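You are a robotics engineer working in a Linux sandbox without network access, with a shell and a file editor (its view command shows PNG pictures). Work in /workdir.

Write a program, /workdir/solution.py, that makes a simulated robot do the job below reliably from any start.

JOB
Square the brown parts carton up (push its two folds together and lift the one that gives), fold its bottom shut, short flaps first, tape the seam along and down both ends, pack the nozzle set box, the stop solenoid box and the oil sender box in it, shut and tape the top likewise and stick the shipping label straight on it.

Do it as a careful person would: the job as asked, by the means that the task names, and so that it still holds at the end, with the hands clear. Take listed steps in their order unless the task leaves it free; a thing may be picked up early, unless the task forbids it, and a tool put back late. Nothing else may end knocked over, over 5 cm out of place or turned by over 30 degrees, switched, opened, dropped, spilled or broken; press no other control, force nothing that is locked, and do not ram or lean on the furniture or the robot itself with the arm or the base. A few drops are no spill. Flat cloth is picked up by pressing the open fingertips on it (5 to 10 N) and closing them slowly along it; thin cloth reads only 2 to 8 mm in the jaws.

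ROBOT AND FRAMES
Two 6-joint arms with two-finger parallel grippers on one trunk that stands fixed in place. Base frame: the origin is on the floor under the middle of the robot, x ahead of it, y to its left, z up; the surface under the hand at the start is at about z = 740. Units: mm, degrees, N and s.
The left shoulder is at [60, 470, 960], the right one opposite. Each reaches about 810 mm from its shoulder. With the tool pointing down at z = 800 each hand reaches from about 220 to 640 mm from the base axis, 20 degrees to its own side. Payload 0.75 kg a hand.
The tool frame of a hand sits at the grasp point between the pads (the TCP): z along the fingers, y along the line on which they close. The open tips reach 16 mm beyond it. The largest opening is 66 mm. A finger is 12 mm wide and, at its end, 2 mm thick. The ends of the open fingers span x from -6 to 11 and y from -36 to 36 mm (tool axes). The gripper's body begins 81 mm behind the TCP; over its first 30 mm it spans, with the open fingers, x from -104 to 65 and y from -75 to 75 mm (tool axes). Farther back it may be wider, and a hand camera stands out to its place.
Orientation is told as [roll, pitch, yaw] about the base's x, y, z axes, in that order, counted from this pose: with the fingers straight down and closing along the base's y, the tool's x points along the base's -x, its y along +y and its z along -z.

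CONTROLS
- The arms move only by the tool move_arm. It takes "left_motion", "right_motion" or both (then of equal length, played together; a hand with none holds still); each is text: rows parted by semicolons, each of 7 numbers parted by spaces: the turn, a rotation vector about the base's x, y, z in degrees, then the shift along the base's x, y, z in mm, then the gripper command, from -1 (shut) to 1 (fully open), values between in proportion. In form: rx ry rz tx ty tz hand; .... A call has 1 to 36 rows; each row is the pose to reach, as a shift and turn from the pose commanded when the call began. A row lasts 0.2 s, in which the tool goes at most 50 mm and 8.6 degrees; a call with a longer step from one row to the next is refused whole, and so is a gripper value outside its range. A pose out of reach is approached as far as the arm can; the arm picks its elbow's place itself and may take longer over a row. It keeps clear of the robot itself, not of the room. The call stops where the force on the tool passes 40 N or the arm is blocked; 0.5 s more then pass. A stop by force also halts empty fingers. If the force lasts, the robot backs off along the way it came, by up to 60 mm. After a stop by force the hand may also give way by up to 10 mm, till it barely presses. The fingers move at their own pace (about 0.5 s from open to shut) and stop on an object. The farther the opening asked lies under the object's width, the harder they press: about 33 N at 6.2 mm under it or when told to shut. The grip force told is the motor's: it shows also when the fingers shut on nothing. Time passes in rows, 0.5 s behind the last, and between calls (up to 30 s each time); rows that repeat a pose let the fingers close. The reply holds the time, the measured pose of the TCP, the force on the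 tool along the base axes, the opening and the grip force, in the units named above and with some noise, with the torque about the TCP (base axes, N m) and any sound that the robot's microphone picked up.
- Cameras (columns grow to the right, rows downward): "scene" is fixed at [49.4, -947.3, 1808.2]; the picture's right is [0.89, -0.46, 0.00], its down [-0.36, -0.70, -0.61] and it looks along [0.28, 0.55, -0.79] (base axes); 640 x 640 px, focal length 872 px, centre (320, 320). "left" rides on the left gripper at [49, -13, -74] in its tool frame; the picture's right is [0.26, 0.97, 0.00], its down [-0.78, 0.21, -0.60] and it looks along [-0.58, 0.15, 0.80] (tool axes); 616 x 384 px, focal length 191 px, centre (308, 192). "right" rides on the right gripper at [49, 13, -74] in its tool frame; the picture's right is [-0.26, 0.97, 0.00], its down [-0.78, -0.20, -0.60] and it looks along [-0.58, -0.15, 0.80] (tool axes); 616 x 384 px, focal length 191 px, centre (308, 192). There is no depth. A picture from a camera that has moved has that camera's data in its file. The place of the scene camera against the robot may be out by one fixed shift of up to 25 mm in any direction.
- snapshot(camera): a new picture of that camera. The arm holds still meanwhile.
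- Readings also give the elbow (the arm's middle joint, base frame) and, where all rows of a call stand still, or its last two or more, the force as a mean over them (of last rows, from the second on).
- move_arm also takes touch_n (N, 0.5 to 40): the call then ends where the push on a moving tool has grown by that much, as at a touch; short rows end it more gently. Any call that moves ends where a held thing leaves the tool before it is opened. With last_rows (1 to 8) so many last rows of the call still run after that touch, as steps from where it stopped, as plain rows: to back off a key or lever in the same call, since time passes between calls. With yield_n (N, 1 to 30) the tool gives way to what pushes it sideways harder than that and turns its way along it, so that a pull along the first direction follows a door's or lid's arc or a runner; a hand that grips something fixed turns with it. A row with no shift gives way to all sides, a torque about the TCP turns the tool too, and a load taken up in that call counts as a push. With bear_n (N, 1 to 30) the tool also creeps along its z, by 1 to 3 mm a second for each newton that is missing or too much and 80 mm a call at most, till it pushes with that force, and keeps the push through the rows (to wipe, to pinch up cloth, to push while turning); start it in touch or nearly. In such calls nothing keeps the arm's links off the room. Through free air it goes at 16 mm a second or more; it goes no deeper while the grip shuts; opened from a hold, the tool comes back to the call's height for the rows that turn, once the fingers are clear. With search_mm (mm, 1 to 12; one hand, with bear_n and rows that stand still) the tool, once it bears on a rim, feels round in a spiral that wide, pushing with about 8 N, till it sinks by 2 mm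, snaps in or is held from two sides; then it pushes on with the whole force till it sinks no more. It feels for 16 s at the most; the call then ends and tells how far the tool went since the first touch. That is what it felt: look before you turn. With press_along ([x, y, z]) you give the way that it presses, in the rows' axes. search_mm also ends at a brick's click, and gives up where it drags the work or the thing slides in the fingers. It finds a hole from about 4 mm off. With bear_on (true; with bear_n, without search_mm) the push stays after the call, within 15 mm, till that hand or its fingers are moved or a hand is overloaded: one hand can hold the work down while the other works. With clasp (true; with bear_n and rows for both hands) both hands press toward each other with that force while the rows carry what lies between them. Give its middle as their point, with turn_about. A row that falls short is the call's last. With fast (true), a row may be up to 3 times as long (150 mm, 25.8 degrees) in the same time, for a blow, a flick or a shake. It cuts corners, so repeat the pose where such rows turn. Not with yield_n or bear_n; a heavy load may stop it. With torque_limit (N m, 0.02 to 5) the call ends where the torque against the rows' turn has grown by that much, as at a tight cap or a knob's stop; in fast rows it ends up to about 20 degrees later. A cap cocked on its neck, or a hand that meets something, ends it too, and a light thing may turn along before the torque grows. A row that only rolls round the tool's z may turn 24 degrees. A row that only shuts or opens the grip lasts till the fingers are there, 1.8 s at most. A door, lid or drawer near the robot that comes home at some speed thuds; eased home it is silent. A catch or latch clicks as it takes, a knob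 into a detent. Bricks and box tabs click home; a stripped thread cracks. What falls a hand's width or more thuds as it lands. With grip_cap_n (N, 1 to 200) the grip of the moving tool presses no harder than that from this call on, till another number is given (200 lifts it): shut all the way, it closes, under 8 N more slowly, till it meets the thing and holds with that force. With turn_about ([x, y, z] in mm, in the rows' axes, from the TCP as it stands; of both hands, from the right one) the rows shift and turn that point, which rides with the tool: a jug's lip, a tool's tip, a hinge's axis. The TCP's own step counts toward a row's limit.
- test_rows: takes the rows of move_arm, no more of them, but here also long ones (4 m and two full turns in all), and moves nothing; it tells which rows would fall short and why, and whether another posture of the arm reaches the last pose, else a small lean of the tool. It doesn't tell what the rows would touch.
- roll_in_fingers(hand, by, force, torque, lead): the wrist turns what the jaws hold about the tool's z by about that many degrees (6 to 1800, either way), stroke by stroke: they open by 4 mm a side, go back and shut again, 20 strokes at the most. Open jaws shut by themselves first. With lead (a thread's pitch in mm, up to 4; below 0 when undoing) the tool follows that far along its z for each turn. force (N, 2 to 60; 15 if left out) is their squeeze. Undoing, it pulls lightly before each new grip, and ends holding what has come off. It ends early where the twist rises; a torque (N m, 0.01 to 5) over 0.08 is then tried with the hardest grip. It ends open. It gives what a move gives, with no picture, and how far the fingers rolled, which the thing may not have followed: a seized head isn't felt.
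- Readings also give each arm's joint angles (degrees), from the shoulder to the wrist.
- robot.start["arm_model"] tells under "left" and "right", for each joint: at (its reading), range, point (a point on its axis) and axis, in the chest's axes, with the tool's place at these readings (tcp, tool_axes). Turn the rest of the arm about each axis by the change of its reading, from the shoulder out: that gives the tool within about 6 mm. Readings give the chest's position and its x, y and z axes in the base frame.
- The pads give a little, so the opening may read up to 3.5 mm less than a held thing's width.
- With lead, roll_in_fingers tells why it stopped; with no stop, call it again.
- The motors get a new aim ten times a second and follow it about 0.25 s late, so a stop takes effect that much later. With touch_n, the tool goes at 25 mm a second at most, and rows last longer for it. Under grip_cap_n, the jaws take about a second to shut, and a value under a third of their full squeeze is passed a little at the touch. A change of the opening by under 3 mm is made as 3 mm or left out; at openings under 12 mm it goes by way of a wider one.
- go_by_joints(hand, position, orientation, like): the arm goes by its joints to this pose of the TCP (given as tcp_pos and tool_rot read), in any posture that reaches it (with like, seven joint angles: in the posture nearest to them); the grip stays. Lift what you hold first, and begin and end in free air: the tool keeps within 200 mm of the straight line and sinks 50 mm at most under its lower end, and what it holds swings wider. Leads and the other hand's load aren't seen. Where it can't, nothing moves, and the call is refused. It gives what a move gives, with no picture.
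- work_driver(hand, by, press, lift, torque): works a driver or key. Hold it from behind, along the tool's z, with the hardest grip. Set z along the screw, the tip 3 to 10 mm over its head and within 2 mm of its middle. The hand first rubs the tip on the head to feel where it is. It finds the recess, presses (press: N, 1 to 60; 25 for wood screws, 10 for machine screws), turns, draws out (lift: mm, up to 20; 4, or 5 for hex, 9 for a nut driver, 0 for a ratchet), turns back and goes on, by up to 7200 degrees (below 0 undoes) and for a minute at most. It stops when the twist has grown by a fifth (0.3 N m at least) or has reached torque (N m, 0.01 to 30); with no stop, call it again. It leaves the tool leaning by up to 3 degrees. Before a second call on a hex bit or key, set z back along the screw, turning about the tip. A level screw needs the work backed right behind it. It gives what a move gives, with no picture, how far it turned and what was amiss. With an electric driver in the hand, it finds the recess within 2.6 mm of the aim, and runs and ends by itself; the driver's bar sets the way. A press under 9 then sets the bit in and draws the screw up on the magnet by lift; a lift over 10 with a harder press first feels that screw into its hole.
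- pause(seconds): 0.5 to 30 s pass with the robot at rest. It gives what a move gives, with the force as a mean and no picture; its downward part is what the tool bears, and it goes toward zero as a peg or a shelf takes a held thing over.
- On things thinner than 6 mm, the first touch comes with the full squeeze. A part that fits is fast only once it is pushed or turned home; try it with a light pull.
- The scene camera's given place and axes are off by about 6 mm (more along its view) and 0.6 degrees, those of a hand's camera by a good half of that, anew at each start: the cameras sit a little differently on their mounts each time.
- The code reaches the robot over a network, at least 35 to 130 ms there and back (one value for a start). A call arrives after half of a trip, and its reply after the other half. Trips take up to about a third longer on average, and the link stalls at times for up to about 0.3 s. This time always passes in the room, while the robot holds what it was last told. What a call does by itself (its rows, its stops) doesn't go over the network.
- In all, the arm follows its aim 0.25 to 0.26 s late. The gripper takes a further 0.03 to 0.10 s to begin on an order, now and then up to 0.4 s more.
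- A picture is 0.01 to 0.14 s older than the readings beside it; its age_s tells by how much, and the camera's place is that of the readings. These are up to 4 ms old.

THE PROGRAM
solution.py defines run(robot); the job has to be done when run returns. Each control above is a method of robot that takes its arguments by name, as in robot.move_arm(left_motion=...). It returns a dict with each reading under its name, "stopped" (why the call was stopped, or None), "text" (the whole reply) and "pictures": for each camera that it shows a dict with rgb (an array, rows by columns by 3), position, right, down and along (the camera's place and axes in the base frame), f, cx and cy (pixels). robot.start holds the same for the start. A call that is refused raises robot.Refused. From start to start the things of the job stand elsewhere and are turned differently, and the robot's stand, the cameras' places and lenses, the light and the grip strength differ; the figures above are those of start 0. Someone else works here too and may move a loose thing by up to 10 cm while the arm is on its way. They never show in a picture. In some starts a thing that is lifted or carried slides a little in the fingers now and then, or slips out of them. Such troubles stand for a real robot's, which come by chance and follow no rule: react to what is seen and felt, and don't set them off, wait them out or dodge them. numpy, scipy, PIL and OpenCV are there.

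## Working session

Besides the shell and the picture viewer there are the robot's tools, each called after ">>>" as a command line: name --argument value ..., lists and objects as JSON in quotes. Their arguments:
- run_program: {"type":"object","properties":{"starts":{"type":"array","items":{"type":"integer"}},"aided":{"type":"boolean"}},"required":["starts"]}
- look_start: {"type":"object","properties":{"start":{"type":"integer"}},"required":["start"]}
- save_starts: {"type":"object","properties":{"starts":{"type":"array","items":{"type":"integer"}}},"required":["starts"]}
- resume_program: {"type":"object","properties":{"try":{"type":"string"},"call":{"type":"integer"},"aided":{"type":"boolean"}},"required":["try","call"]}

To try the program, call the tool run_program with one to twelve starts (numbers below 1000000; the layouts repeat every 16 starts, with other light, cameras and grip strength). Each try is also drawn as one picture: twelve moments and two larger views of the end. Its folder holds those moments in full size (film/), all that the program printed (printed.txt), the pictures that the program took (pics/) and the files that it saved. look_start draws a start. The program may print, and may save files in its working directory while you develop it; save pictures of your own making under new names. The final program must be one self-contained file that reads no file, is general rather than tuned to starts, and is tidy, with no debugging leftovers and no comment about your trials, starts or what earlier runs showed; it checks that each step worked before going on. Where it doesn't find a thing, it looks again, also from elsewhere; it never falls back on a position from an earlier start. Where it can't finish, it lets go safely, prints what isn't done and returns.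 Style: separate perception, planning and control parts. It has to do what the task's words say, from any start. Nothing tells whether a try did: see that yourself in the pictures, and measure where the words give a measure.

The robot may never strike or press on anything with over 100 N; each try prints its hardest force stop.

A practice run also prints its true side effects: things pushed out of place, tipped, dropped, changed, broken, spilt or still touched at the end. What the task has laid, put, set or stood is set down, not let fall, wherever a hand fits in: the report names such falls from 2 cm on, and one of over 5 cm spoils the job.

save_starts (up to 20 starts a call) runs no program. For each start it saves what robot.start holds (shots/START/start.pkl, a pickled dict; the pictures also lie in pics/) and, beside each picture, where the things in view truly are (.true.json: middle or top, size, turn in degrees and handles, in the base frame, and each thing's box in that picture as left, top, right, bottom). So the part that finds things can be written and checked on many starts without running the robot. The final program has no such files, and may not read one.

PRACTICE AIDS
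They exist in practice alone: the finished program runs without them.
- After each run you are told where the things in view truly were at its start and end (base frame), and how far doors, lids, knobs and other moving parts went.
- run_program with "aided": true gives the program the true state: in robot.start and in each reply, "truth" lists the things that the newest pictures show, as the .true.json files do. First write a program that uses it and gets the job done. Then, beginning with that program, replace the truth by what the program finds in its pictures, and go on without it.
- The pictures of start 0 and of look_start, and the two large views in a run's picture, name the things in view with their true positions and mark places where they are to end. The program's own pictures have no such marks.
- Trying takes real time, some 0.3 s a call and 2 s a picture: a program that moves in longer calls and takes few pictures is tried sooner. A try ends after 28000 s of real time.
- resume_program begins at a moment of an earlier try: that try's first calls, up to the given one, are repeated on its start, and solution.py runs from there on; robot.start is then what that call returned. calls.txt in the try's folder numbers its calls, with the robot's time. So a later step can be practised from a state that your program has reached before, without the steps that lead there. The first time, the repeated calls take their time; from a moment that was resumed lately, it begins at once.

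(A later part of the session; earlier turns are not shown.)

View /tmp/m.png

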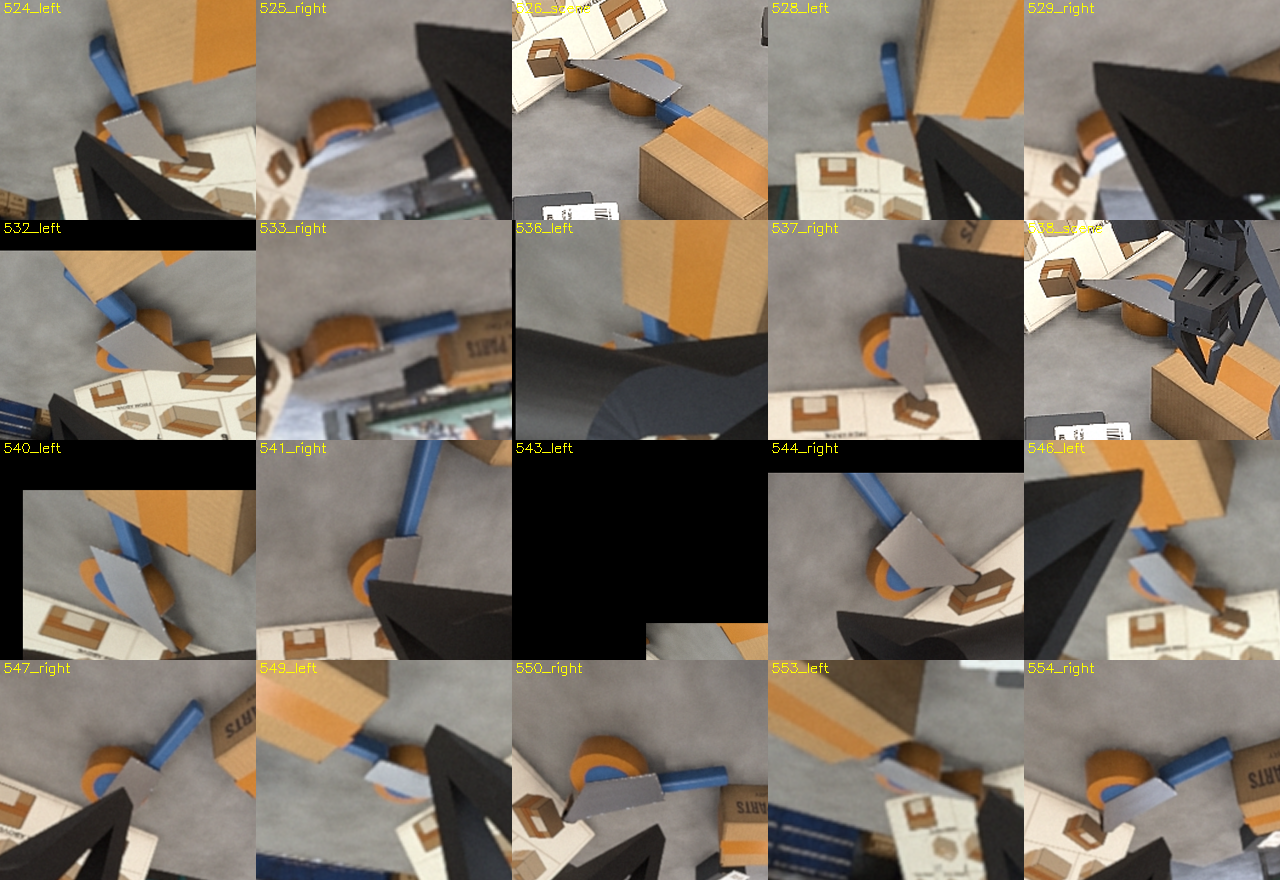

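```bash
cd /workdir && sed -n 1,337p src/see.py
```

```text
# ======================================================================================
# Perception: pictures
# ======================================================================================

# Ranges of hue (degrees) and saturation in white-balanced log-chroma, and of brightness against the table.
COLOURS = {"card": ((-74, -46), (0.2, 1.3), (0.16, 9)), "tape": ((-71, -54), (0.55, 2), (0.16, 9)),
           "orange": ((-51, -15), (0.36, 3), (0.16, 9)), "yellow": ((-108, -73), (0.3, 4), (0.16, 9)),
           "green": ((-170, -125), (0.3, 3), (0.16, 9)), "blue": ((118, 155), (0.25, 0.9), (0.2, 9)),
           "white": ((-181, 181), (-1, 0.2), (0.9, 9)), "dark": ((-181, 181), (-1, 0.5), (0, 0.58))}
LABELLED = ("orange", "yellow", "green")
CELL = 4.0


def chroma(rgb):
    return np.log((rgb[..., [0, 2]] + 4) / (rgb[..., [1]] + 4))


def pixel(values):
    return np.round(values * 16).astype(np.int32)


def outline(points):
    """Indices of the convex hull's corners, in the order that puts the outside to the edge's right."""
    return cv2.convexHull(points.astype(np.float32), clockwise=False, returnPoints=False)[:, 0]


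def level_grid(xs, ys, z):
    return np.stack(np.meshgrid(np.arange(*xs, CELL), np.arange(*ys, CELL), [z]), -1)[:, :, 0]


def blobs(mask, least=12):
    """The outer contours of a mask's patches, small gaps bridged, largest first."""
    closed = cv2.morphologyEx(mask.astype(np.uint8), cv2.MORPH_CLOSE, np.ones((5, 5), np.uint8))
    contours = cv2.findContours(closed, cv2.RETR_EXTERNAL, cv2.CHAIN_APPROX_NONE)[0]
    return sorted((c for c in contours if cv2.contourArea(c) >= least), key=cv2.contourArea, reverse=True)


class Picture:
    """A picture with its camera. `doubt` bounds the error of the camera's pose: a turn about `pivot`, a shift."""

    def __init__(self, data, position, axes, pivot, doubt):
        self.rgb = cv2.GaussianBlur(np.asarray(data["rgb"], np.float32), (0, 0), 0.6)
        self.size = self.rgb.shape[:2]
        self.f, self.centre = data["f"], vec(data["cx"], data["cy"]) - 0.5
        self.position, self.axes, self.pivot, self.doubt = position, axes, pivot, np.repeat(doubt, 3)
        self.hidden = np.zeros(self.size, np.uint8)
        self.masks = {}

    def placed(self, error):
        """The camera's position and axes after a turn (degrees) about the pivot and a shift."""
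        R = from_rotvec(error[:3])
        return self.pivot + R @ (self.position - self.pivot) + error[3:], self.axes @ R.T

    def correct(self, error):
        self.position, self.axes = self.placed(error)

    def relative_to(self, p, R):
        """From now on, points are given in the frame of a hand at this pose."""
        self.position, self.pivot, self.axes = (self.position - p) @ R, (self.pivot - p) @ R, self.axes @ R
        return self

    def project(self, points, error=None):
        """Pixel coordinates; points behind the camera give NaN."""
        position, axes = (self.position, self.axes) if error is None else self.placed(error)
        q = (points - position) @ axes.T
        return self.centre + self.f * q[..., :2] / np.where(q[..., 2:] > 5, q[..., 2:], np.nan)

    def sample(self, layer, pixels, outside=0):
        flat = np.nan_to_num(pixels, nan=-99).clip(-99, 9999).astype(np.float32).reshape(-1, pixels.shape[-2], 2)
        values = cv2.remap(layer, flat, None, cv2.INTER_LINEAR, borderValue=(outside,) * 3)
        return values.reshape(pixels.shape[:-1] + layer.shape[2:])

    def shows(self, points):
        return self.sample(self.hidden, self.project(points), 1) == 0

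    def silhouette(self, solids):
        mask = np.zeros(self.size, np.uint8)
        for solid in solids:
            corners = self.project(solid)
            corners = corners[~np.isnan(corners[:, 0])].clip(-4000, 4000)
            if len(corners) > 2:
                cv2.fillConvexPoly(mask, pixel(corners[outline(corners)]), 1, shift=4)
        return mask

    def hide(self, solids, level):
        """Whatever lies under a level can't be seen through the parts of solids that stand above it."""
        self.hidden |= self.silhouette(solid.clip((-np.inf, -np.inf, level)) for solid in solids if solid[:, 2].max() > level)
        return self

    def table_colour(self):
        """The chroma and brightness of the grey table."""
        grid = level_grid((255, 650), (-600, 300), TABLE)
        colours = self.sample(self.rgb, self.project(grid))[self.shows(grid)]
        colours = colours[colours[:, 1] > 60]
        tints, grey = chroma(colours), np.zeros(2)
        for radius in (0.25, 0.15, 0.08, 0.05):
            near = np.linalg.norm(tints - grey, axis=1) < radius
            if near.sum() < 30:
                return None
            grey = np.median(tints[near], axis=0)
        return grey, float(np.median(colours[near, 1]))

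    def balance(self, grey, brightness):
        tint = (chroma(self.rgb) - grey).astype(np.float32)
        self.saturation = np.hypot(tint[..., 0], tint[..., 1])
        self.hue = np.degrees(np.arctan2(tint[..., 1], tint[..., 0]))
        self.value = self.rgb.max(axis=2) / brightness

    def mask(self, colour):
        if colour not in self.masks:
            found = 1 - self.hidden
            for layer, (low, high) in zip((self.hue, self.saturation, self.value), COLOURS[colour]):
                found &= (layer > low) & (layer < high)
            if colour in LABELLED:
                for blob in blobs(found):
                    cv2.fillConvexPoly(found, cv2.convexHull(blob), 1)
            strength = np.clip((self.value - 0.9) / 0.45, 0, 1) if colour == "white" else 1
            self.masks[colour] = (found * strength).astype(np.float32)
        return self.masks[colour]


# ======================================================================================
# Perception: fitting a model's outline to pictures
# ======================================================================================

def outline_samples(picture, parts, error, spacing=5.0):
    """Points on the outline of each colour: vertex pairs, blend, pixel, outward normal and colour."""
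    starts = np.cumsum([0] + [len(solid) for _, solid in parts])
    pixels = picture.project(np.vstack([solid for _, solid in parts]), error)
    hulls = {i: starts[i] + outline(pixels[starts[i]:starts[i + 1]]) for i in range(len(parts))
             if not np.isnan(pixels[starts[i]:starts[i + 1]]).any()}
    rows = []
    for i, hull in hulls.items():
        for a, b in zip(hull, np.roll(hull, -1)):
            n = min(150, int(norm(pixels[b] - pixels[a]) / spacing + 0.5)) if parts[i][0] else 0
            rows += [(a, b, (k + 0.5) / n, i) for k in range(n)]
    rows = np.array(rows).reshape(-1, 4)
    a, b, blend, owner = rows[:, 0].astype(int), rows[:, 1].astype(int), rows[:, 2:3], rows[:, 3].astype(int)
    along = pixels[b] - pixels[a]
    normals = along[:, ::-1] * (1, -1) / np.linalg.norm(along, axis=1, keepdims=True)
    points = pixels[a] + blend * along
    keep = np.ones(len(rows), bool)
    colours = np.array([parts[i][0] for i in owner])
    for i, hull in hulls.items():
        edges = pixels[np.roll(hull, -1)] - pixels[hull]
        offsets = (points + 1.5 * normals)[:, None] - pixels[hull]
        inside = (offsets[..., 0] * edges[:, 1] - offsets[..., 1] * edges[:, 0] < 0).all(axis=1)
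        keep &= ~(inside & (owner != i) & ((colours == parts[i][0]) | (parts[i][0] is None)))
    return a[keep], b[keep], blend[keep], points[keep], normals[keep], colours[keep]


def edge_offsets(picture, colour, points, normals, reach):
    """How far along each normal the colour ends (NaN if it doesn't), and whether that could be seen."""
    steps = np.arange(-reach - 3, reach + 4)
    lines = points[:, None] + normals[:, None] * steps[:, None]
    profile = picture.sample(picture.mask(colour), lines)
    blind = picture.sample(picture.hidden, lines, 1) > 0
    index = np.arange(3, len(steps) - 3)
    inner = (profile[:, index - 3] + profile[:, index - 2] + profile[:, index - 1]) / 3
    outer = (profile[:, index + 3] + profile[:, index + 2] + profile[:, index + 1]) / 3
    drop = np.where(blind[:, index + 3] | blind[:, index - 3], 0, inner - outer)
    best = np.argmax(drop - 0.25 * np.abs(steps[index]) / reach, axis=1)
    rows = np.arange(len(points))
    window = picture.sample(picture.rgb, lines)[rows[:, None], best[:, None] + np.arange(7)]
    contrast = window[:, 0] - window[:, -1]
    share = ((window - window[:, -1:]) * contrast[:, None]).sum(axis=2) / ((contrast ** 2).sum(axis=1)[:, None] + 1)
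    offsets = steps[index][best] - 3.5 + share.clip(0, 1).sum(axis=1)
    return np.where(drop[rows, best] > 0.55, offsets, np.nan), ~blind[:, reach:reach + 7].any(axis=1)


class Fit:
    """The parameters at which a model's outline best matches some pictures.

    `model(parameters)` gives a list of (colour, convex solid); a colour of None only hides. The
    cameras' poses are corrected along with the parameters, within their doubt and the covariance `shared`.
    """

    def __init__(self, model, guess, spread, pictures, reaches=(14, 10, 6, 4, 3, 3), shared=0.0):
        self.model, self.pictures, n = model, pictures, len(guess)
        self.prior = np.concatenate([guess, np.zeros(6 * len(pictures))])
        covariance = np.diag(np.concatenate([spread, *(picture.doubt for picture in pictures)]) ** 2.0)
        covariance[n:, n:] += shared
        self.stiffness = np.linalg.inv(covariance)
        self.state = self.prior.copy()
        for reach in reaches:
            self.step(n, reach)
        self.values, self.errors = self.state[:n], self.state[n:].reshape(-1, 6)
        self.sigma = np.sqrt(np.diag(self.covariance))[:n]

    def step(self, n, reach):
        def vertices(values):
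            return np.vstack([solid for _, solid in self.model(values)])

        values = self.state[:n]
        parts, here = self.model(values), vertices(values)
        nudged = [vertices(values + 0.1 * change) for change in np.eye(n)]
        jacobians, offsets, self.seen, self.matched = [np.zeros((0, len(self.state)))], [[]], [], []
        for k, picture in enumerate(self.pictures):
            own = slice(n + 6 * k, n + 6 * k + 6)
            error = self.state[own]
            a, b, blend, points, normals, colours = outline_samples(picture, parts, error)
            found, seen = np.full(len(a), np.nan), np.zeros(len(a), bool)
            for colour in set(colours):
                these = colours == colour
                found[these], seen[these] = edge_offsets(picture, colour, points[these], normals[these], reach)
            self.seen.append(int(seen.sum()))
            self.matched.append(int((seen & (np.abs(found) < 2.5)).sum()))
            J = np.zeros((len(a), len(self.state)))
            moved = [picture.project(other, error) for other in nudged]
            moved += [picture.project(here, error + 0.1 * change) for change in np.eye(6)]
            for column, pixels in zip([*range(n), *range(own.start, own.stop)], moved):
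                J[:, column] = ((pixels[a] + blend * (pixels[b] - pixels[a]) - points) * normals).sum(axis=1) / 0.1
            usable = ~np.isnan(found + J.sum(axis=1))
            jacobians.append(J[usable])
            offsets.append(found[usable])
        J, offsets = np.vstack(jacobians), np.concatenate(offsets)
        change = np.zeros(len(self.state))
        for scale in (reach, reach / 2, reach / 4, reach / 4):
            weights = 0.25 / (1 + ((offsets - J @ change) / scale) ** 2)
            self.covariance = np.linalg.inv(J.T @ (J * weights[:, None]) + self.stiffness)
            change = self.covariance @ (J.T @ (weights * offsets) + self.stiffness @ (self.prior - self.state))
        self.state = self.state + change

    @property
    def agreement(self):
        """The share of the visible outline that the pictures bear out."""
        return sum(self.matched) / (sum(self.seen) + 5)


# ======================================================================================
# Perception: finding things
# ======================================================================================

WORKTOP = (140, 720), (-760, 480)


def plan_view(pictures, colour, z, area):
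    """For each cell of a level grid, the share of the pictures in which it has this colour."""
    grid = level_grid(*area, z)
    votes, views = np.zeros(grid.shape[:2], np.float32), np.zeros(grid.shape[:2], np.float32)
    for picture in pictures:
        votes += picture.sample(picture.mask(colour), picture.project(grid))
        views += picture.shows(grid)
    return votes / np.maximum(views, 1)


def scan(pictures, patches, yaws, area=WORKTOP):
    """The pose (x, y, yaw) at which patches (colour, z, weight, x range, y range) fit best, and its score."""
    views = {key: plan_view(pictures, *key, area) for key in {patch[:2] for patch in patches}}
    half = int(max(np.abs(patch[3:]).max() for patch in patches) * 1.42 / CELL) + 1
    best = -np.inf, None
    for yaw in yaws:
        score = 0
        for colour, z, weight, xs, ys in patches:
            corners = placed(block(xs, ys, (0,)), 0, turn(Z, yaw))[[0, 1, 3, 2], :2] / CELL + half
            kernel = cv2.fillConvexPoly(np.zeros((2 * half + 1,) * 2, np.float32), pixel(corners), 1, shift=4)
            score = score + weight * cv2.filter2D(views[colour, z], -1, kernel / kernel.sum(),
                                                  borderType=cv2.BORDER_CONSTANT)
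        row, column = np.unravel_index(np.argmax(score), score.shape)
        if score[row, column] > best[0]:
            best = float(score[row, column]), vec(area[0][0] + column * CELL, area[1][0] + row * CELL, yaw)
    return best[::-1]


def rectangle(colour, z, xs, ys, margin):
    """Patches that score 1 for a rectangle of a colour with none of it around."""
    wider = (xs[0] - margin, xs[1] + margin), (ys[0] - margin, ys[1] + margin)
    ratio = np.ptp(wider[0]) * np.ptp(wider[1]) / (np.ptp(xs) * np.ptp(ys))
    return [(colour, z, 1 + 0.5 / (ratio - 1), xs, ys), (colour, z, -0.5 * ratio / (ratio - 1), *wider)]


def around(point, reach):
    return (point[0] - reach, point[0] + reach), (point[1] - reach, point[1] + reach)


def search(model, guesses, steps, pictures, colour="card"):
    """The parameters near some guess at which a model's silhouette covers most of a colour and least else.

    A pixel of another colour counts double, since one of the right colour may belong to something behind."""
    pixel_areas = [float(norm(picture.position - (*guesses[0][:2], TABLE)) / picture.f) ** 2 for picture in pictures]
    gains = [(3 * picture.mask(colour) - 2) * (1 - picture.hidden) * area for picture, area in zip(pictures, pixel_areas)]

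    def score(values):
        solids = [solid for _, solid in model(values)]
        return sum(cv2.mean(gain, mask)[0] * cv2.countNonZero(mask) for gain, mask in
                   zip(gains, (picture.silhouette(solids) for picture in pictures)))

    best = max(((score(guess), guess) for guess in guesses), key=lambda pair: pair[0])
    for scale in (1, 1, 1, 0.5, 0.5, 0.25):
        for change in np.diag(steps)[np.nonzero(steps)] * scale:
            best = max(best, *((score(best[1] + sign * change), best[1] + sign * change) for sign in (1, -1)),
                       key=lambda pair: pair[0])
    return best[1]


def best_fit(model, guesses, spread, pictures):
    return max((Fit(model, guess, spread, pictures) for guess in guesses), key=lambda fit: sum(fit.matched))


def sure(fit, agreement=0.6, sigma=(4, 4, 5)):
    """The fitted parameters, or None unless the pictures bear them out and pin them down."""
    return fit.values if fit.agreement > agreement and (fit.sigma[:3] < sigma).all() else None


def spot_flat_carton(pictures, area=WORKTOP):
    return scan(pictures, rectangle("card", TABLE + 9, (-99, 241), (-120, 120), 30), range(-180, 0, 6), area)[0]


def find_flat_carton(pictures, area=WORKTOP):
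    """Of the two ways in which the outline fits, the one whose slots lie on dark lines."""
    def slot_brightness(pose):
        lines = [Frame((*pose[:2], TABLE + 9), pose[2]).at(u, side * v)
                 for u in range(34, 49) for side in (1, -1) for v in range(60, 112, 4)]
        lines = np.reshape(lines, (15, -1, 3))
        values = [np.where(picture.shows(lines), picture.sample(picture.value, picture.project(lines)), np.nan)
                  for picture in pictures]
        ratios = np.concatenate([value.min(axis=0) / value.max(axis=0) for value in values])
        return np.mean([1, *ratios[~np.isnan(ratios)]])

    def reversed_pose(pose):
        return vec(*Frame((*pose[:2], 0), pose[2]).at(142, 0)[:2], wrap(pose[2] + 180))

    pose = Fit(flat_carton, spot_flat_carton(pictures, area), (30, 30, 10), pictures).values
    return sure(Fit(flat_carton, min(pose, reversed_pose(pose), key=slot_brightness), (10, 10, 5), pictures))


def find_box(name, pictures, area=WORKTOP):
    colour, length, width, height = BOXES[name]
    patches = rectangle(colour, TABLE + height / 2, (-length / 2, length / 2), (-width / 2, width / 2), 25)
    pose, score = scan(pictures, patches, range(0, 180, 15), area)
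    if score < 0.3:
        return None
    return sure(best_fit(box_model(name), [pose + (0, 0, d) for d in (0, 45, 90, -45)], (30, 30, 45), pictures))
```

```bash
cd /workdir && grep -n "GUN\|gun" src/things.py; grep -n "^def gun_model" -B22 -A42 src/things.py; grep -n "WORKTOP" src/*.py | head -3; cat dev/vis.py
```

```text
11:CARTON, GUN, LABEL = "carton", "tape gun", "label"
14:GUN_LEVEL, GUN_ROLLER, GUN_ROLL, GUN_GRIP = 769.0, vec(141.5, -52, 0), vec(37, 7, 0), vec(-40, -17.5, 0)
15:GUN_HANDLE_WIDTH, GUN_ROLL_WIDTH, GUN_TAIL, GUN_NOSE = 24.0, 48.0, -128.0, 150.0
81:GUN_PARTS = [("blue", block((-153, -23), (-30, -5), (-15, 15))),
82:             ("card", rod(GUN_ROLL - 24 * Z, GUN_ROLL + 24 * Z, 54.5, 20)),
84:GUN_PLATE = np.array([(x, y, z) for x, y in ((-39, -34), (142, -52), (147, -45), (70, 26), (-39, 22))
88:def gun_model(v):
89:    return on_table(GUN_PARTS, *v, GUN_LEVEL)
92:def upturned_gun_model(v):
95:    return on_table([(colour, placed(solid, 0, over)) for colour, solid in GUN_PARTS + [(None, GUN_PLATE)]], *v, GUN_LEVEL - 2)
98:def gun_on_edge_model(side):
102:        parts = [(colour, placed(solid - GUN_ROLL, 0, up)) for colour, solid in GUN_PARTS + [(None, GUN_PLATE)]]
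108:def gun_in_hand(slip):
109:    """The gun's origin and axes in the tool's frame. It hangs with its handle against the camera's stalk."""
111:    return slip[:3] - axes @ GUN_GRIP - TIP * Z, axes
114:def held_gun_model(slip):
115:    return [(colour, placed(solid, *gun_in_hand(slip))) for colour, solid in GUN_PARTS + [(None, GUN_PLATE)]]
66-def arm_solids(hand, p, R, opening):
67-    q = inverse_kinematics(hand, p, R)
68-    swivel = turn(Z, MIRROR[hand] * q[0]) @ turn(Y, q[1])
69-    elbow = SHOULDER[hand] + swivel @ vec(sin(ELBOW_BEND), 0, cos(ELBOW_BEND)) * UPPER_ARM
70-    links = [rod(SHOULDER[hand] - 130 * Z, SHOULDER[hand] + 30 * Z, 75), rod(SHOULDER[hand], elbow, 50),
71-             rod(elbow - 45 * swivel[:, 1], elbow + 45 * swivel[:, 1], 65), rod(elbow, p - WRIST_TO_TIP * R[:, 2], 45)]
72-    return links + [placed(solid, p, R) for solid in HAND_BODY + finger_solids(opening)]
73-
74-
75-def box_model(name):
76-    colour, length, width, height = BOXES[name]
77-    parts = [(colour, block((-length / 2, length / 2), (-width / 2, width / 2), (0, height)))]
78-    return lambda v: on_table(parts, *v, TABLE)
79-
80-
81-GUN_PARTS = [("blue", block((-153, -23), (-30, -5), (-15, 15))),
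82-             ("card", rod(GUN_ROLL - 24 * Z, GUN_ROLL + 24 * Z, 54.5, 20)),
83-             ("card", np.array([(x, y, z) for x, y in ((85, 31), (84, 30), (130, -57)) for z in (-24, 24)], float))]
84-GUN_PLATE = np.array([(x, y, z) for x, y in ((-39, -34), (142, -52), (147, -45), (70, 26), (-39, 22))
85-                      for z in (-29, -26)], float)
86-
87-
88:def gun_model(v):
89-    return on_table(GUN_PARTS, *v, GUN_LEVEL)
90-
91-
92-def upturned_gun_model(v):
93-    """Fallen with its side plate on top, it rests on its roll and its handle."""
94-    over = turn(Y, -4) @ turn(X, 180)
95-    return on_table([(colour, placed(solid, 0, over)) for colour, solid in GUN_PARTS + [(None, GUN_PLATE)]], *v, GUN_LEVEL - 2)
96-
97-
98-def gun_on_edge_model(side):
99-    """Or it stands with its plate to the left (1) or the right (-1). Parameters: its roll's pose, its handle's slope."""
100-    def model(v):
101-        up = turn(Y, -v[3]) @ turn(X, 90 * side)
102-        parts = [(colour, placed(solid - GUN_ROLL, 0, up)) for colour, solid in GUN_PARTS + [(None, GUN_PLATE)]]
103-        return on_table(parts, *v[:3], TABLE + 56)
104-
105-    return model
106-
107-
108-def gun_in_hand(slip):
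109-    """The gun's origin and axes in the tool's frame. It hangs with its handle against the camera's stalk."""
110-    axes = from_rotvec(slip[3:]) @ (turn(Y, -38) @ TOOL_DOWN).T
111-    return slip[:3] - axes @ GUN_GRIP - TIP * Z, axes
112-
113-
114-def held_gun_model(slip):
115-    return [(colour, placed(solid, *gun_in_hand(slip))) for colour, solid in GUN_PARTS + [(None, GUN_PLATE)]]
116-
117-
118-LABEL_SHEET = block((-LABEL_HALF_LENGTH, LABEL_HALF_LENGTH), (-LABEL_HALF_WIDTH, LABEL_HALF_WIDTH), (0,))
119-FEEDER = block((-27, 93), (-59, 59), (TABLE, LABEL_LEVEL))
120-
121-
122-def label_model(level):
123-    """From the label's middle; x points away from its free end."""
124-    return lambda v: on_table([("white", LABEL_SHEET)], *v, level)
125-
126-
127-def held_label_model(level, tilt):
128-    """Pinched at its free end by tilted fingers; v[3] is how far the other end droops."""
129-    def model(v):
130-        ribs = [[((2 * share - 1) * LABEL_HALF_LENGTH, y, (y - LABEL_GRIP[1]) * sin(tilt) - v[3] * share ** 1.5)
src/see.py:236:WORKTOP = (140, 720), (-760, 480)
src/see.py:249:def scan(pictures, patches, yaws, area=WORKTOP):
src/see.py:307:def spot_flat_carton(pictures, area=WORKTOP):
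import pickle,json,glob,sys,time,os
for _n in ('geo','things','see','plan'): exec(compile(open('/workdir/src/%s.py'%_n).read(),_n+'.py','exec'))
np.set_printoptions(precision=1,suppress=True,linewidth=170)
def load(run):
    out=[]
    with open(f'/workdir/runs/{run}/shots.pkl','rb') as f:
        while True:
            try: n,c,d,arms,T=pickle.load(f)
            except EOFError: return out
            d['rgb']=cv2.imdecode(d['rgb'],1); s=Shot(c,d,arms); s.n=n; s.T=T; out.append(s)
def alltruth(S):
    T={}
    for s in S: T.update(s.T)
    return T
def draw(P,parts,err=None,scale=1,hid=True,im=None,col=None):
    if im is None:
        im=cv2.resize(P.rgb[:,:,::-1].clip(0,255).astype(np.uint8),None,fx=scale,fy=scale,interpolation=cv2.INTER_CUBIC)
        if hid:
            cs,_=cv2.findContours(P.hidden,cv2.RETR_LIST,cv2.CHAIN_APPROX_SIMPLE); cv2.drawContours(im,[(c*scale).astype(np.int32) for c in cs],-1,(255,0,255),1)
    if parts:
        a,b,bl,pts,nr,cols=outline_samples(P,parts,err,3)
        for c in set(cols):
            k=cols==c; off,seen=edge_offsets(P,c,pts[k],nr[k],3)
            for p,o,s in zip(pts[k],off,seen):
                if np.abs(p).max()<3000: cv2.circle(im,tuple(pixel((p+.5)*scale-.5).tolist()),10,col or ((0,255,0) if abs(o)<2.5 else (0,0,255) if s else (255,128,0)),-1,cv2.LINE_AA,4)
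    return im
def tile(ims,cols,out='/tmp/m.png',scale=1):
    h=max(i.shape[0] for i in ims); w=max(i.shape[1] for i in ims)
    ims=[np.pad(i,((0,h-i.shape[0]),(0,w-i.shape[1]),(0,0))) for i in ims]
    while len(ims)%cols: ims.append(ims[0]*0)
    im=np.vstack([np.hstack(ims[i:i+cols]) for i in range(0,len(ims),cols)])
    cv2.imwrite(out,cv2.resize(im,None,fx=scale,fy=scale,interpolation=cv2.INTER_AREA))
pv=lambda t:vec(*t['centre'][:2],t['yaw'])
def ck(run,i):
    import types
    exec(compile(open('/workdir/src/ctl.py').read(),'ctl.py','exec'),globals())
    M=sys.modules['sol']=types.ModuleType('sol')
    for k,c in list(globals().items()):
        if isinstance(c,type): setattr(M,k,c)
    return types.SimpleNamespace(**pickle.load(open(f'/workdir/runs/{run}/ck{i}.pkl','rb')))
```

```bash
cd /workdir && sed -n 388,567p src/see.py
```

```text
    start = search(model, guesses, (25, 25, 12, 15, 15, 15, 15), pictures)
    return sure(Fit(model, start, (15, 15, 8, 12, 12, 12, 12), pictures))


def find_tipped_carton(pictures, guess):
    return sure(Fit(tipped_carton, search(tipped_carton, [guess], (25, 25, 12), pictures), (15, 15, 8), pictures))


def find_held_gun(pictures):
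    """How far the gun is off its usual seat. The pictures are relative to the hand."""
    sideways = vec(0, 0, 0, *gun_in_hand(np.zeros(6))[1][:, 1])
    fits = [Fit(held_gun_model, tilt * sideways, (5, 5, 5, 2, 5, 3), pictures, (16, 12, 8, 5, 4, 3, 3)) for tilt in (0, 4, -4)]
    return sure(max(fits, key=lambda fit: fit.agreement), 0.45, 9)


def find_held_label(pictures, place, level, tilt):
    """It may have swivelled in the fingers."""
    pinch = Frame((*place[:2], 0), place[2]).place(LABEL_GRIP)
    guesses = [(*Frame(pinch, place[2] + d).place(-LABEL_GRIP)[:2], place[2] + d, 18) for d in (0, 15, -15, 30, -30)]
    found = sure(best_fit(held_label_model(level, tilt), guesses, (10, 10, 8, 8), pictures), 0.5)
    return None if found is None else found[:3]


def find_stuck_label(pictures, place, top):
    sheet = rectangle("white", top, (-LABEL_HALF_LENGTH, LABEL_HALF_LENGTH), (-LABEL_HALF_WIDTH, LABEL_HALF_WIDTH), 10)
    pose, score = scan(pictures, sheet, place[2] + np.arange(-40, 41, 10), around(place, 120))
    return sure(Fit(label_model(top), pose, (10, 10, 8), pictures), 0.45) if score > 0.35 else None


def tape_is_whole(pictures, mouth):
    """Whether the seam, and a stretch down each end, is redder than the bare card beside it."""
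    def redder(picture, middle, normal):
        points = mouth.place(middle + np.outer((-7, 0, 7, -60, -52, -44, 44, 52, 60), Y))
        if unit(mouth.local(picture.position) - middle) @ normal < 0.2 or not picture.shows(points).all():
            return False
        red = chroma(picture.sample(picture.rgb, picture.project(points)))[:, 0]
        return red[:3].min() - np.median(red[3:]) > 0.06

    spots = [(x * X, Z) for x in range(-90, 91, 15)]
    spots += [(vec(side * (HALF_LENGTH + HALF_CARD), 0, -depth), side * X) for side in (1, -1) for depth in (14, 22, 30)]
    return all(any(redder(picture, *spot) for picture in pictures) for spot in spots)


def shows_through(pictures, mouth, colour):
    """Whether a colour is seen through the carton's open top, more vivid than card in the shade ever is."""
    def area(picture):
        low, high = COLOURS[colour][0]
        vivid = (picture.hue > low + 6) & (picture.hue < high - 3) & (picture.saturation > 0.5) & (picture.hidden == 0)
        return picture.sample(vivid.astype(np.float32), picture.project(opening)).sum() * CELL ** 2

    opening = mouth.place(level_grid((8 - HALF_LENGTH, HALF_LENGTH - 8), (8 - HALF_WIDTH, HALF_WIDTH - 8), 0))
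    return max(map(area, pictures)) > 80


FINDERS = {CARTON: find_flat_carton, GUN: find_gun, LABEL: find_label,
           **{name: functools.partial(find_box, name) for name in BOXES}}
MODELS = {CARTON: flat_carton, GUN: gun_model, LABEL: label_model(LABEL_LEVEL),
          **{name: box_model(name) for name in BOXES}}


def find_everything(pictures):
    found = {name: finder(pictures) for name, finder in FINDERS.items()}
    return {name: pose for name, pose in found.items() if pose is not None}


# ======================================================================================
# Perception: the cameras and their calibration
# ======================================================================================

JOINT_DOUBT = vec(1.0, 0.6, 0.6, 2.5, 1.5, 3.5)
MOUNT_DOUBT, SCENE_DOUBT = np.repeat((0.35, 1.0), 3), np.repeat((0.7, 15.0), 3)


class Shot:
    """A raw picture, with each arm's joint readings and opening at that time."""

    def __init__(self, camera, data, arms):
        self.camera, self.data, self.arms = camera, data, arms
        self.position = vec(*data["position"])
        self.axes = np.array([data["right"], data["down"], data["along"]], float)


def moved(mount, error):
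    return mount[0] + error[3:], mount[1] @ from_rotvec(error[:3]).T


class Eyes:
    """Turns shots into pictures whose cameras stand where they truly stood."""

    def __init__(self, shots):
        """`shots` must show the table in each camera, and the open fingers in the hands' own."""
        self.offsets = {hand: np.zeros(6) for hand in HANDS}
        self.scene_error = np.zeros(6)
        self.told_mounts, self.mounts, self.light = {}, {}, {}
        for camera in ("scene", *HANDS):
            own = [shot for shot in shots if shot.camera == camera]
            if camera in HANDS:
                self.told_mounts[camera] = self.mounts[camera] = self.mount_as_told(own)
            colours = [colour for colour in (self.unbalanced(shot).table_colour() for shot in own) if colour]
            self.light[camera] = [np.median(part, axis=0) for part in zip(*colours or [(np.zeros(2), 140)])]
            if camera in HANDS:
                self.mounts[camera] = self.mount_by_fingers(own)

    @staticmethod
    def mount_as_told(shots):
        poses = [forward_kinematics(shot.camera, shot.arms[shot.camera][0]) for shot in shots]
        u, _, v = np.linalg.svd(sum(shot.axes @ R for shot, (_, R) in zip(shots, poses)))
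        return np.median([(shot.position - p) @ R for shot, (p, R) in zip(shots, poses)], axis=0), u @ v

    def mount_by_fingers(self, shots):
        """The fingers stand still in their own camera while the background changes."""
        camera, mount = shots[0].camera, self.told_mounts[shots[0].camera]
        rgb = np.percentile([shot.data["rgb"] for shot in shots], 70, axis=0)
        picture = Picture({**shots[0].data, "rgb": rgb}, *mount, mount[0], (0.35, 5.0))
        tips = picture.project(block((3,), (-33, 33), (0,))).mean(axis=0).astype(int)
        picture.hidden[:] = 1
        picture.hidden[tips[1] - 50:tips[1] + 95, tips[0] - 135:tips[0] + 135] = 0
        picture.balance(*self.light[camera])
        wedges = [("dark", wedge) for wedge in finger_wedges(FULL_OPENING)]
        fit = Fit(lambda _: wedges, [], [], [picture], (16, 14, 10, 6, 4, 3, 3))
        return moved(mount, fit.errors[0]) if fit.agreement > 0.6 else mount

    def joints(self, shot, hand):
        q = shot.arms[hand][0]
        if hand == shot.camera:
            position, axes = self.told_mounts[hand]
            R = shot.axes.T @ axes
            q = nearest_joints(hand, shot.position - R @ position, R, q)
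        return q + self.offsets[hand]

    def unbalanced(self, shot):
        poses = {hand: (*forward_kinematics(hand, self.joints(shot, hand)), shot.arms[hand][1]) for hand in HANDS}
        solids = [solid for hand in HANDS if hand != shot.camera for solid in arm_solids(hand, *poses[hand])]
        if shot.camera in HANDS:
            (p, R, opening), (position, axes) = poses[shot.camera], self.mounts[shot.camera]
            picture = Picture(shot.data, p + R @ position, axes @ R.T, p, (0.3, 1.5))
            solids += [placed(solid, p, R) for solid in finger_solids(opening)]
        else:
            position, axes = moved((shot.position, shot.axes), self.scene_error)
            picture = Picture(shot.data, position, axes, position, (0.05, 1.0))
        picture.hidden = picture.silhouette(solids)
        return picture

    def picture(self, shot):
        picture = self.unbalanced(shot)
        picture.balance(*self.light[shot.camera])
        return picture

    def sensitivity(self, shot):
        """How the camera's error follows from those of the left arm, the right arm and the scene camera."""
        gain = np.zeros((6, 30))
        if shot.camera in HANDS:
            first, q = 12 * HANDS.index(shot.camera), self.joints(shot, shot.camera)
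            p, R = forward_kinematics(shot.camera, q)
            for i, change in enumerate(np.eye(6)):
                there, turned = forward_kinematics(shot.camera, q + 0.1 * change)
                gain[:, first + i] = np.concatenate([rotvec(turned @ R.T), there - p]) / 0.1
            gain[:, first + 6:first + 12] = np.kron(np.eye(2), R)
        else:
            gain[:, 24:] = np.eye(6)
        return gain

    def calibrate(self, shots, things):
        """Corrects the joints' zero points and the cameras so that all shots agree on (model, pose) pairs."""
        def model(values):
            return [part for (one, _), pose in zip(things, values.reshape(-1, 3)) for part in one(pose)]

        pictures = [self.picture(shot) for shot in shots]
        gain = np.vstack([self.sensitivity(shot) for shot in shots])
        doubt = np.diag(np.concatenate([JOINT_DOUBT, MOUNT_DOUBT] * 2 + [SCENE_DOUBT]) ** 2)
        guess = np.concatenate([pose for _, pose in things])
        fit = Fit(model, guess, np.full(len(guess), 30.0), pictures, (28, 22, 16, 12, 8, 5, 4, 3, 3),
                  gain @ doubt @ gain.T)
        change = doubt @ gain.T @ fit.stiffness[len(guess):, len(guess):] @ fit.errors.ravel()
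        for hand, own in zip(HANDS, change[:24].reshape(2, 12)):
            self.offsets[hand] = self.offsets[hand] + own[:6]
            position, axes = self.mounts[hand]
            self.mounts[hand] = moved((from_rotvec(own[6:9]) @ position, axes), own[6:])
        self.scene_error = self.scene_error + change[24:]
        return fit
```

```bash
cd /workdir && cat src/dev.py | sed -n 1,185p; grep -n "def side_views" -A14 src/plan.py; grep -n "def survey_poses" -A14 src/plan.py
```

```text
# ---- dev only
import pickle, time
np.set_printoptions(precision=1,suppress=True,linewidth=150)
_LOG=open('log.txt','w')
def log(*a):
    _LOG.write(' '.join(str(x) for x in a)+'\n'); _LOG.flush()
def fm(v,k=0): return ','.join('%.*f'%(k,x) for x in v)
_N=[0]; TRUTH={}; _SHOTS=open('shots.pkl','wb')
_send0=Rig.send
def _send(s,rows,options):
    try: ok=_send0(s,rows,options)
    except Mishap as e:
        if 'refused' not in str(e):
            _N[0]+=1; log('  HIT#%d'%_N[0],str(s.reply['stopped'])[:110],*['%s p%s F%s q%s'%(h[0],fm(s.arms[h].p),fm(s.arms[h].force),fm(s.arms[h].joints)) for h in rows])
        raise
    _N[0]+=1
    if not ok: log('  STOP#%d'%_N[0],str(s.reply['stopped'])[:70],[l[:160] for l in s.reply['text'].split('\n') if 'out of reach' in l])
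    snd=[l for l in s.reply['text'].split('\n') if 'sound' in l.lower() or 'heard' in l.lower()]
    if snd: log('  SND#%d'%_N[0],' '.join(snd).replace('heard: ',''))
    return ok
Rig.send=_send
_aim0=Arm.aim; _W={}
def _aim(s,pose):
    c=_aim0(s,pose); q=s.goal_joints-s.offsets; sl=reach_left(s.name,*pose)
    if (sl<6 or (q<JOINT_RANGE[:,0]+1).any() or (q>JOINT_RANGE[:,1]-1).any()) and _W.get(s.name)!=_N[0]:
        _W[s.name]=_N[0]; log('  IKWARN#%d'%_N[0],s.name,q.round(),round(sl))
    return c
Arm.aim=_aim
def _shoot(s,*cams):
    arms={n:(a.joints-a.offsets,a.width) for n,a in s.arms.items()}; out=[]
    for c in cams:
        rep=s.robot.snapshot(camera=c); _N[0]+=1; d=rep['pictures'][c]; out.append(Shot(c,d,arms))
        T={t['name'].replace('brown parts ',''):t for t in rep.get('truth',[])}
        for t in T.values(): t['n']=_N[0]
        TRUTH.update(T)
        pickle.dump((_N[0],c,{**d,'rgb':cv2.imencode('.png',d['rgb'])[1]},arms,T),_SHOTS); _SHOTS.flush()
    return out
Rig.shoot=_shoot
def show(r,tag='',hands='lr'):
    o='#%d %s'%(_N[0],tag)
    for a in r.arms.values():
        if a.name[0] in hands: o+=' |%s p%s e%s F%s w%.0f'%(a.name[0],fm(a.p),fm(-a.lag()),fm(a.force),a.width)
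    log(o)
def truth(r,cam='scene'):
    if cam: r.shoot(cam)
    return {k:t for k,t in TRUTH.items() if t['n']>=_N[0]-(0 if cam else 2)}
def state(r,cam='scene',watch=('carton',)):
    T=truth(r,cam); o=[]
    for n,t in T.items():
        if 'now' in t and ('flap' in n and abs(t['now'])>2 or 'left wall' in n): o.append('%s=%.0f'%(''.join(w[0] for w in n.split()[1:]),t['now']))
    for n in watch:
        if n in T: o.append('%s(%d,%d,%d)y%dt%d'%(n.split()[-1].upper(),*T[n]['centre'],T[n]['yaw'],T[n]['tilt']))
    log('    ',' '.join(sorted(o))); return T

def dbg(s,tag='',cam='scene'):
    show(s.rig,tag); state(s.rig,cam)
def _wrap(cls,name,after=None,res=True):
    f=getattr(cls,name) if cls else globals()[name]
    def g(*a,**k):
        r=f(*a,**k)
        log('#%d'%_N[0],name,*[x.split()[0] if isinstance(x,str) else '%s/%d/%d/%d/%d'%(x[0][0],*x[1:]) for x in a if isinstance(x,(str,Hold))],*([fm(r) if isinstance(r,(np.ndarray,LabelHold)) else r] if res else []),after(r,*a) if after else ''); return r
    setattr(cls,name,g) if cls else globals().__setitem__(name,g)
TN={CARTON:'carton',GUN:'blue tape gun',LABEL:'shipping label'}
def perr(name,p):
    t=TRUTH.get(TN.get(name,name))
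    if t is None or p is None: return ''
    return 'err %s,%.0f'%(fm(p[:2]-t['centre'][:2]),wrap(p[2]-t['yaw']-90*(name==LABEL),180))+(' tilt%d'%t['tilt'] if name in BOXES and t['tilt']>3 else '')
import sys, types, traceback
_M=sys.modules['sol']=types.ModuleType('sol')
for _k,_c in list(globals().items()):
    if isinstance(_c,type) and _c.__module__==__name__: _c.__module__='sol'; setattr(_M,_k,_c)
def true_carton(s):
    if not TRUTH: return ''
    n=max(t['n'] for t in TRUTH.values()); T={k:t for k,t in TRUTH.items() if t['n']>=n-2}
    W={k.split()[1]:vec(*t['centre']) for k,t in T.items() if k.endswith('wall')}
    if 'carton' in T: W['front']=vec(*T['carton']['centre'])
    o=''
    if 'front' in W and 'back' in W: o='%s,%.0f'%(fm(((W['front']+W['back'])/2)[:2]),wrap(heading(W['front']-W['back'])+90,180))
    elif 'left' in W and 'right' in W: o='%s,%.0f'%(fm(((W['left']+W['right'])/2)[:2]),wrap(heading(W['left']-W['right']),180))
    side='bottom' if s.top>900 or s.standing is None else 'top'
    return 'true '+o+' '+' '.join(sorted('%s%.0f'%(k.split()[1][0] if 'flap' in k else 'w',t['now']) for k,t in T.items() if side+' flap' in k or k.endswith('left wall')))
def boxes(s):
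    m=s.mouth; return ' '.join('%s(%s)y%dt%d'%(n[:4],fm(m.local(vec(*TRUTH[n]['centre']))),wrap(TRUTH[n]['yaw']-m.yaw-90,180),TRUTH[n]['tilt']) for n in BOXES if n in TRUTH and TRUTH[n]['n']>_N[0]-4 and norm(m.local(vec(*TRUTH[n]['centre']))[:2])<120)
def label_truth(s):
    t=TRUTH.get('shipping label'); m=s.mouth
    return 'true %s y%.0f t%d'%(fm(m.local(vec(*t['centre']))),wrap(t['yaw']+90-m.yaw,180),t['tilt']) if t else ''
def roll_dbg(s,gun,step):
    m=s.mouth; a=s.right; T=truth(s.rig); g=T.get('blue tape gun'); o=''
    if g and 'handles' in g:
        c=m.local(vec(*g['centre'])); d=m.local(vec(*g['handles'][0]))-c
        lean=math.degrees(math.atan2(d[0],d[2]))+10.66; side=math.degrees(math.asin(d[1]/94.6))
        G=turn(X,-side)@np.column_stack([-Z,X,-Y])@turn(Z,-lean); o='true %s lean %.0f side %.0f'%(fm(c+G@GUN_ROLLER),lean,side)
    log('#%d'%_N[0],' roll',fm(step),'read',fm(m.local(a.p+a.R@gun.roller)),o,'F',fm(a.force@m.R),'C',fm(m.local(vec(*T['carton']['centre']))) if 'carton' in T else '')
def _mishap(s,text):
    Exception.__init__(s,text); log('  MISHAP#%d'%_N[0],text,'<',*['%s:%d'%(f.name,f.lineno) for f in traceback.extract_stack()[:-1] if f.name not in ('move','follow','send','g','_send','<lambda>')][-2:])
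Mishap.__init__=_mishap
_wrap(Worker,'locate',lambda r,s,n,*a:perr(n,r)); _wrap(Worker,'glance',lambda r,s,n,*h:perr(n,r))
_wrap(Worker,'sees_standing',lambda r,s,*a:(fm(s.standing) if r else 'NOT SEEN')+' '+true_carton(s),False)
_wrap(None,'see_tube',lambda r,s,*a:fm(s.tube)+' '+true_carton(s),False)
_wrap(None,'see_tipped',lambda r,s,*a:fm(s.tipped) if r else 'NOT SEEN',False)
_wrap(None,'plan_carry',lambda r,*a:'%s to %s'%(fm(a[1]),fm(r[1])),False)
_wrap(None,'take_box',lambda r,s,n,h:'w%.0f'%s.rig.arms[h.hand].width,False)
_wrap(None,'find_held_gun'); _wrap(None,'is_taped'); _wrap(None,'is_packed',lambda r,s,n:boxes(s)); _wrap(None,'label_hold')
_wrap(None,'aim_label',lambda r,s,h:fm(r-label_place(s.mouth))+' '+label_truth(s),False); _wrap(None,'find_stuck_label',lambda r,p,place,t:fm(r-place) if r is not None else None,False)
_press0=Rig.press
def _press(s,hand,pose,way,lag,most=25.0):
    d=_press0(s,hand,pose,way,lag,most)
    if lag>=10: log('#%d'%_N[0],'press',hand[0],'lag%d depth%.0f F%.0f'%(lag,d,-s.arms[hand].force@way))
    return d
Rig.press=_press
_two0=Rig.turn_wrist_over
def _two(s,hand,way):
    t=s.take; n=[0]
    def take(rep): n[0]+=1; t(rep)
    k=_N[0]; s.take=take
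    try: _two0(s,hand,way)
    finally:
        del s.take
        if n[0]>_N[0]-k: _N[0]+=1; log('  BYJOINTS#%d'%_N[0],fm(s.arms[hand].joints),'err',fm(s.arms[hand].p-way[-1][0]),s.reply['stopped'])
Rig.turn_wrist_over=_two
class Stop(Exception): pass
def trace(w,cams=('scene',),info=None,n=999):
    """snapshot and log after every call, in the mouth's frame"""
    send=Rig.send; left=[n]
    def g(s,rows,options):
        try: return send(s,rows,options)
        finally:
            m=w.mouth if w.standing is not None else Frame((0,0,0),0); k=_N[0]; s.shoot(*cams)
            fn=[f for f in traceback.extract_stack() if f.name not in ('move','follow','send','g','_send','_press','press','travel','settle','both','roll','hop','rise')][-1]
            log('#%d'%k,fn.name[:8],*['%s p%s e%s F%s w%.0f'%(h[0],fm(m.local(a.p)),fm(-a.lag()@m.R),fm(a.force@m.R),a.width) for h,a in s.arms.items() if h in rows],info(w) if info else true_carton(w))
            left[0]-=1
            if left[0]<=0: Rig.send=send; raise Unfinished('trace over')
    Rig.send=g
def gun_truth(w):
    g=TRUTH.get('blue tape gun'); m=w.mouth
    if not g or 'handles' not in g or g['n']<_N[0]-1: return ''
    c=m.local(vec(*g['centre'])); d=m.local(vec(*g['handles'][0]))-c
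    lean=math.degrees(math.atan2(d[0],d[2]))+10.66; side=math.degrees(math.asin(d[1]/94.6))
    G=turn(X,-side)@np.column_stack([-Z,X,-Y])@turn(Z,-lean); return 'roller %s l%.0f s%.0f'%(fm(c+G@GUN_ROLLER),lean,side)
def drive(robot,resume=None,last=99,hook=None,only=None):
    w=Worker(robot); first=0
    if resume:
        run,first=resume; d=pickle.load(open('/workdir/runs/%s/ck%d.pkl'%(run,first),'rb'))
        _N[0]=d.pop('_N'); w.__dict__.update(d); w.rig.robot=robot; w.rig.reply=robot.start; w.rig.sounds=[]
    if hook: hook(w)
    steps=STEPS
    if only: steps=(steps*3)[:first]+[(f.__name__,f) for f in only]
    for i in range(first,len(steps)+1):
        w.put_down=None; w.rig.robot=None; rep=w.rig.reply; w.rig.reply=None
        pickle.dump({**w.__dict__,'_N':_N[0]},open('ck%d.pkl'%i,'wb')); w.rig.robot=robot; w.rig.reply=rep
        log('== ck%d @%d t=%s'%(i,_N[0],rep.get('t')),getattr(steps[i][1],'__name__','pack') if i<len(steps) else 'END')
        if i>last or i==len(steps): break
        try: steps[i][1](w)
        except (Unfinished,Mishap) as e: log('UNFINISHED',e); break
        except Exception: log(traceback.format_exc()[-900:]); break
        if i==0: log('#',*[n[:3]+' '+fm(p)+' '+perr(n,p)+' |' for n,p in w.poses.items()],fm(w.taping_place),fm(w.packing_place))
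        if i==15: log('#',label_truth(w))
        if i==16: w.hop()
    return w
_travel0=Rig.travel
def _travel(s,left=None,right=None,pace=1.0):
    for h,e in (('left',left),('right',right)):
        if e is None: continue
        a=s.arms[h].goal_joints; b=easy_joints(h,e[0],e[1]); z=[forward_kinematics(h,a+(b-a)*k/12)[0][2] for k in range(13)]
        if min(z)<min(z[0],z[-1])-22 or b[4]<-45: log('  DIP',h[0],fm(a),'>',fm(b),'%d/%d/%d'%(z[0],min(z),z[-1]),[f.name for f in traceback.extract_stack() if f.name not in ('hop','view','_travel','g','look')][-1])
    return _travel0(s,left,right,pace)
Rig.travel=_travel
def auto_resume(robot,*cands):
    t=robot.start['t']; best=None
    for run,k in cands:
        m=re.search(r'== ck%d @(\d+) t=([\d.]+)'%k,open('/workdir/runs/%s/log.txt'%run).read()); d=abs(float(m[2])+0.8-t)
        if best is None or d<best[0]: best=(d,run,k)
    log('resume',best); return best[1:]
def edge_trace(pics=True):
    """after each roll or press of the gun: lag, true roller, sounds"""
    global roll
    roll0=roll
    def roll(w,gun,*steps,**o):
        n=len(w.rig.sounds); roll0(w,gun,*steps,**o)
        if o.get('free'): return
        if pics: w.rig.shoot('scene')
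        g=gun_truth(w).split()
        log('  ROLL %s lag %s > %s %s'%(fm(steps[-1][:2]),fm((w.right.lag()@w.mouth.R)[::2]),g[1]+g[2]+g[3] if g else '',''.join(x[0].upper() for x in w.rig.sounds[n:])))
137:def side_views(target, variant=0, skew=0.0):
138-    """Both hands look at a target from their own sides, the right one from further ahead by `skew`."""
139-    bearing, pitch, distance = ((65, 30, 400), (40, 30, 400), (85, 42, 430))[variant % 3]
140-    bearings = dict(left=-bearing, right=min(115, bearing + skew))
141-    return {hand: viewpoint(hand, target - MIRROR[hand] * 30 * Y, bearings[hand], pitch, distance) for hand in HANDS}
142-
143-
144-# ======================================================================================
145-# Planning: squaring the carton
146-# ======================================================================================
147-
148-FOLD_LEVEL = 7.8
149-
150-
151-def fold_stop(carton, u, z, tilt=20.0):
132:def survey_poses(variant=0):
133-    return [{hand: viewpoint(hand, (x + 25 * variant, y, TABLE), bearing, pitch, distance + 30 * variant)
134-             for hand, (x, y, bearing, pitch, distance) in zip(HANDS, pair)} for pair in SURVEY]
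135-
136-
137-def side_views(target, variant=0, skew=0.0):
138-    """Both hands look at a target from their own sides, the right one from further ahead by `skew`."""
139-    bearing, pitch, distance = ((65, 30, 400), (40, 30, 400), (85, 42, 430))[variant % 3]
140-    bearings = dict(left=-bearing, right=min(115, bearing + skew))
141-    return {hand: viewpoint(hand, target - MIRROR[hand] * 30 * Y, bearings[hand], pitch, distance) for hand in HANDS}
142-
143-
144-# ======================================================================================
145-# Planning: squaring the carton
146-# ======================================================================================
```

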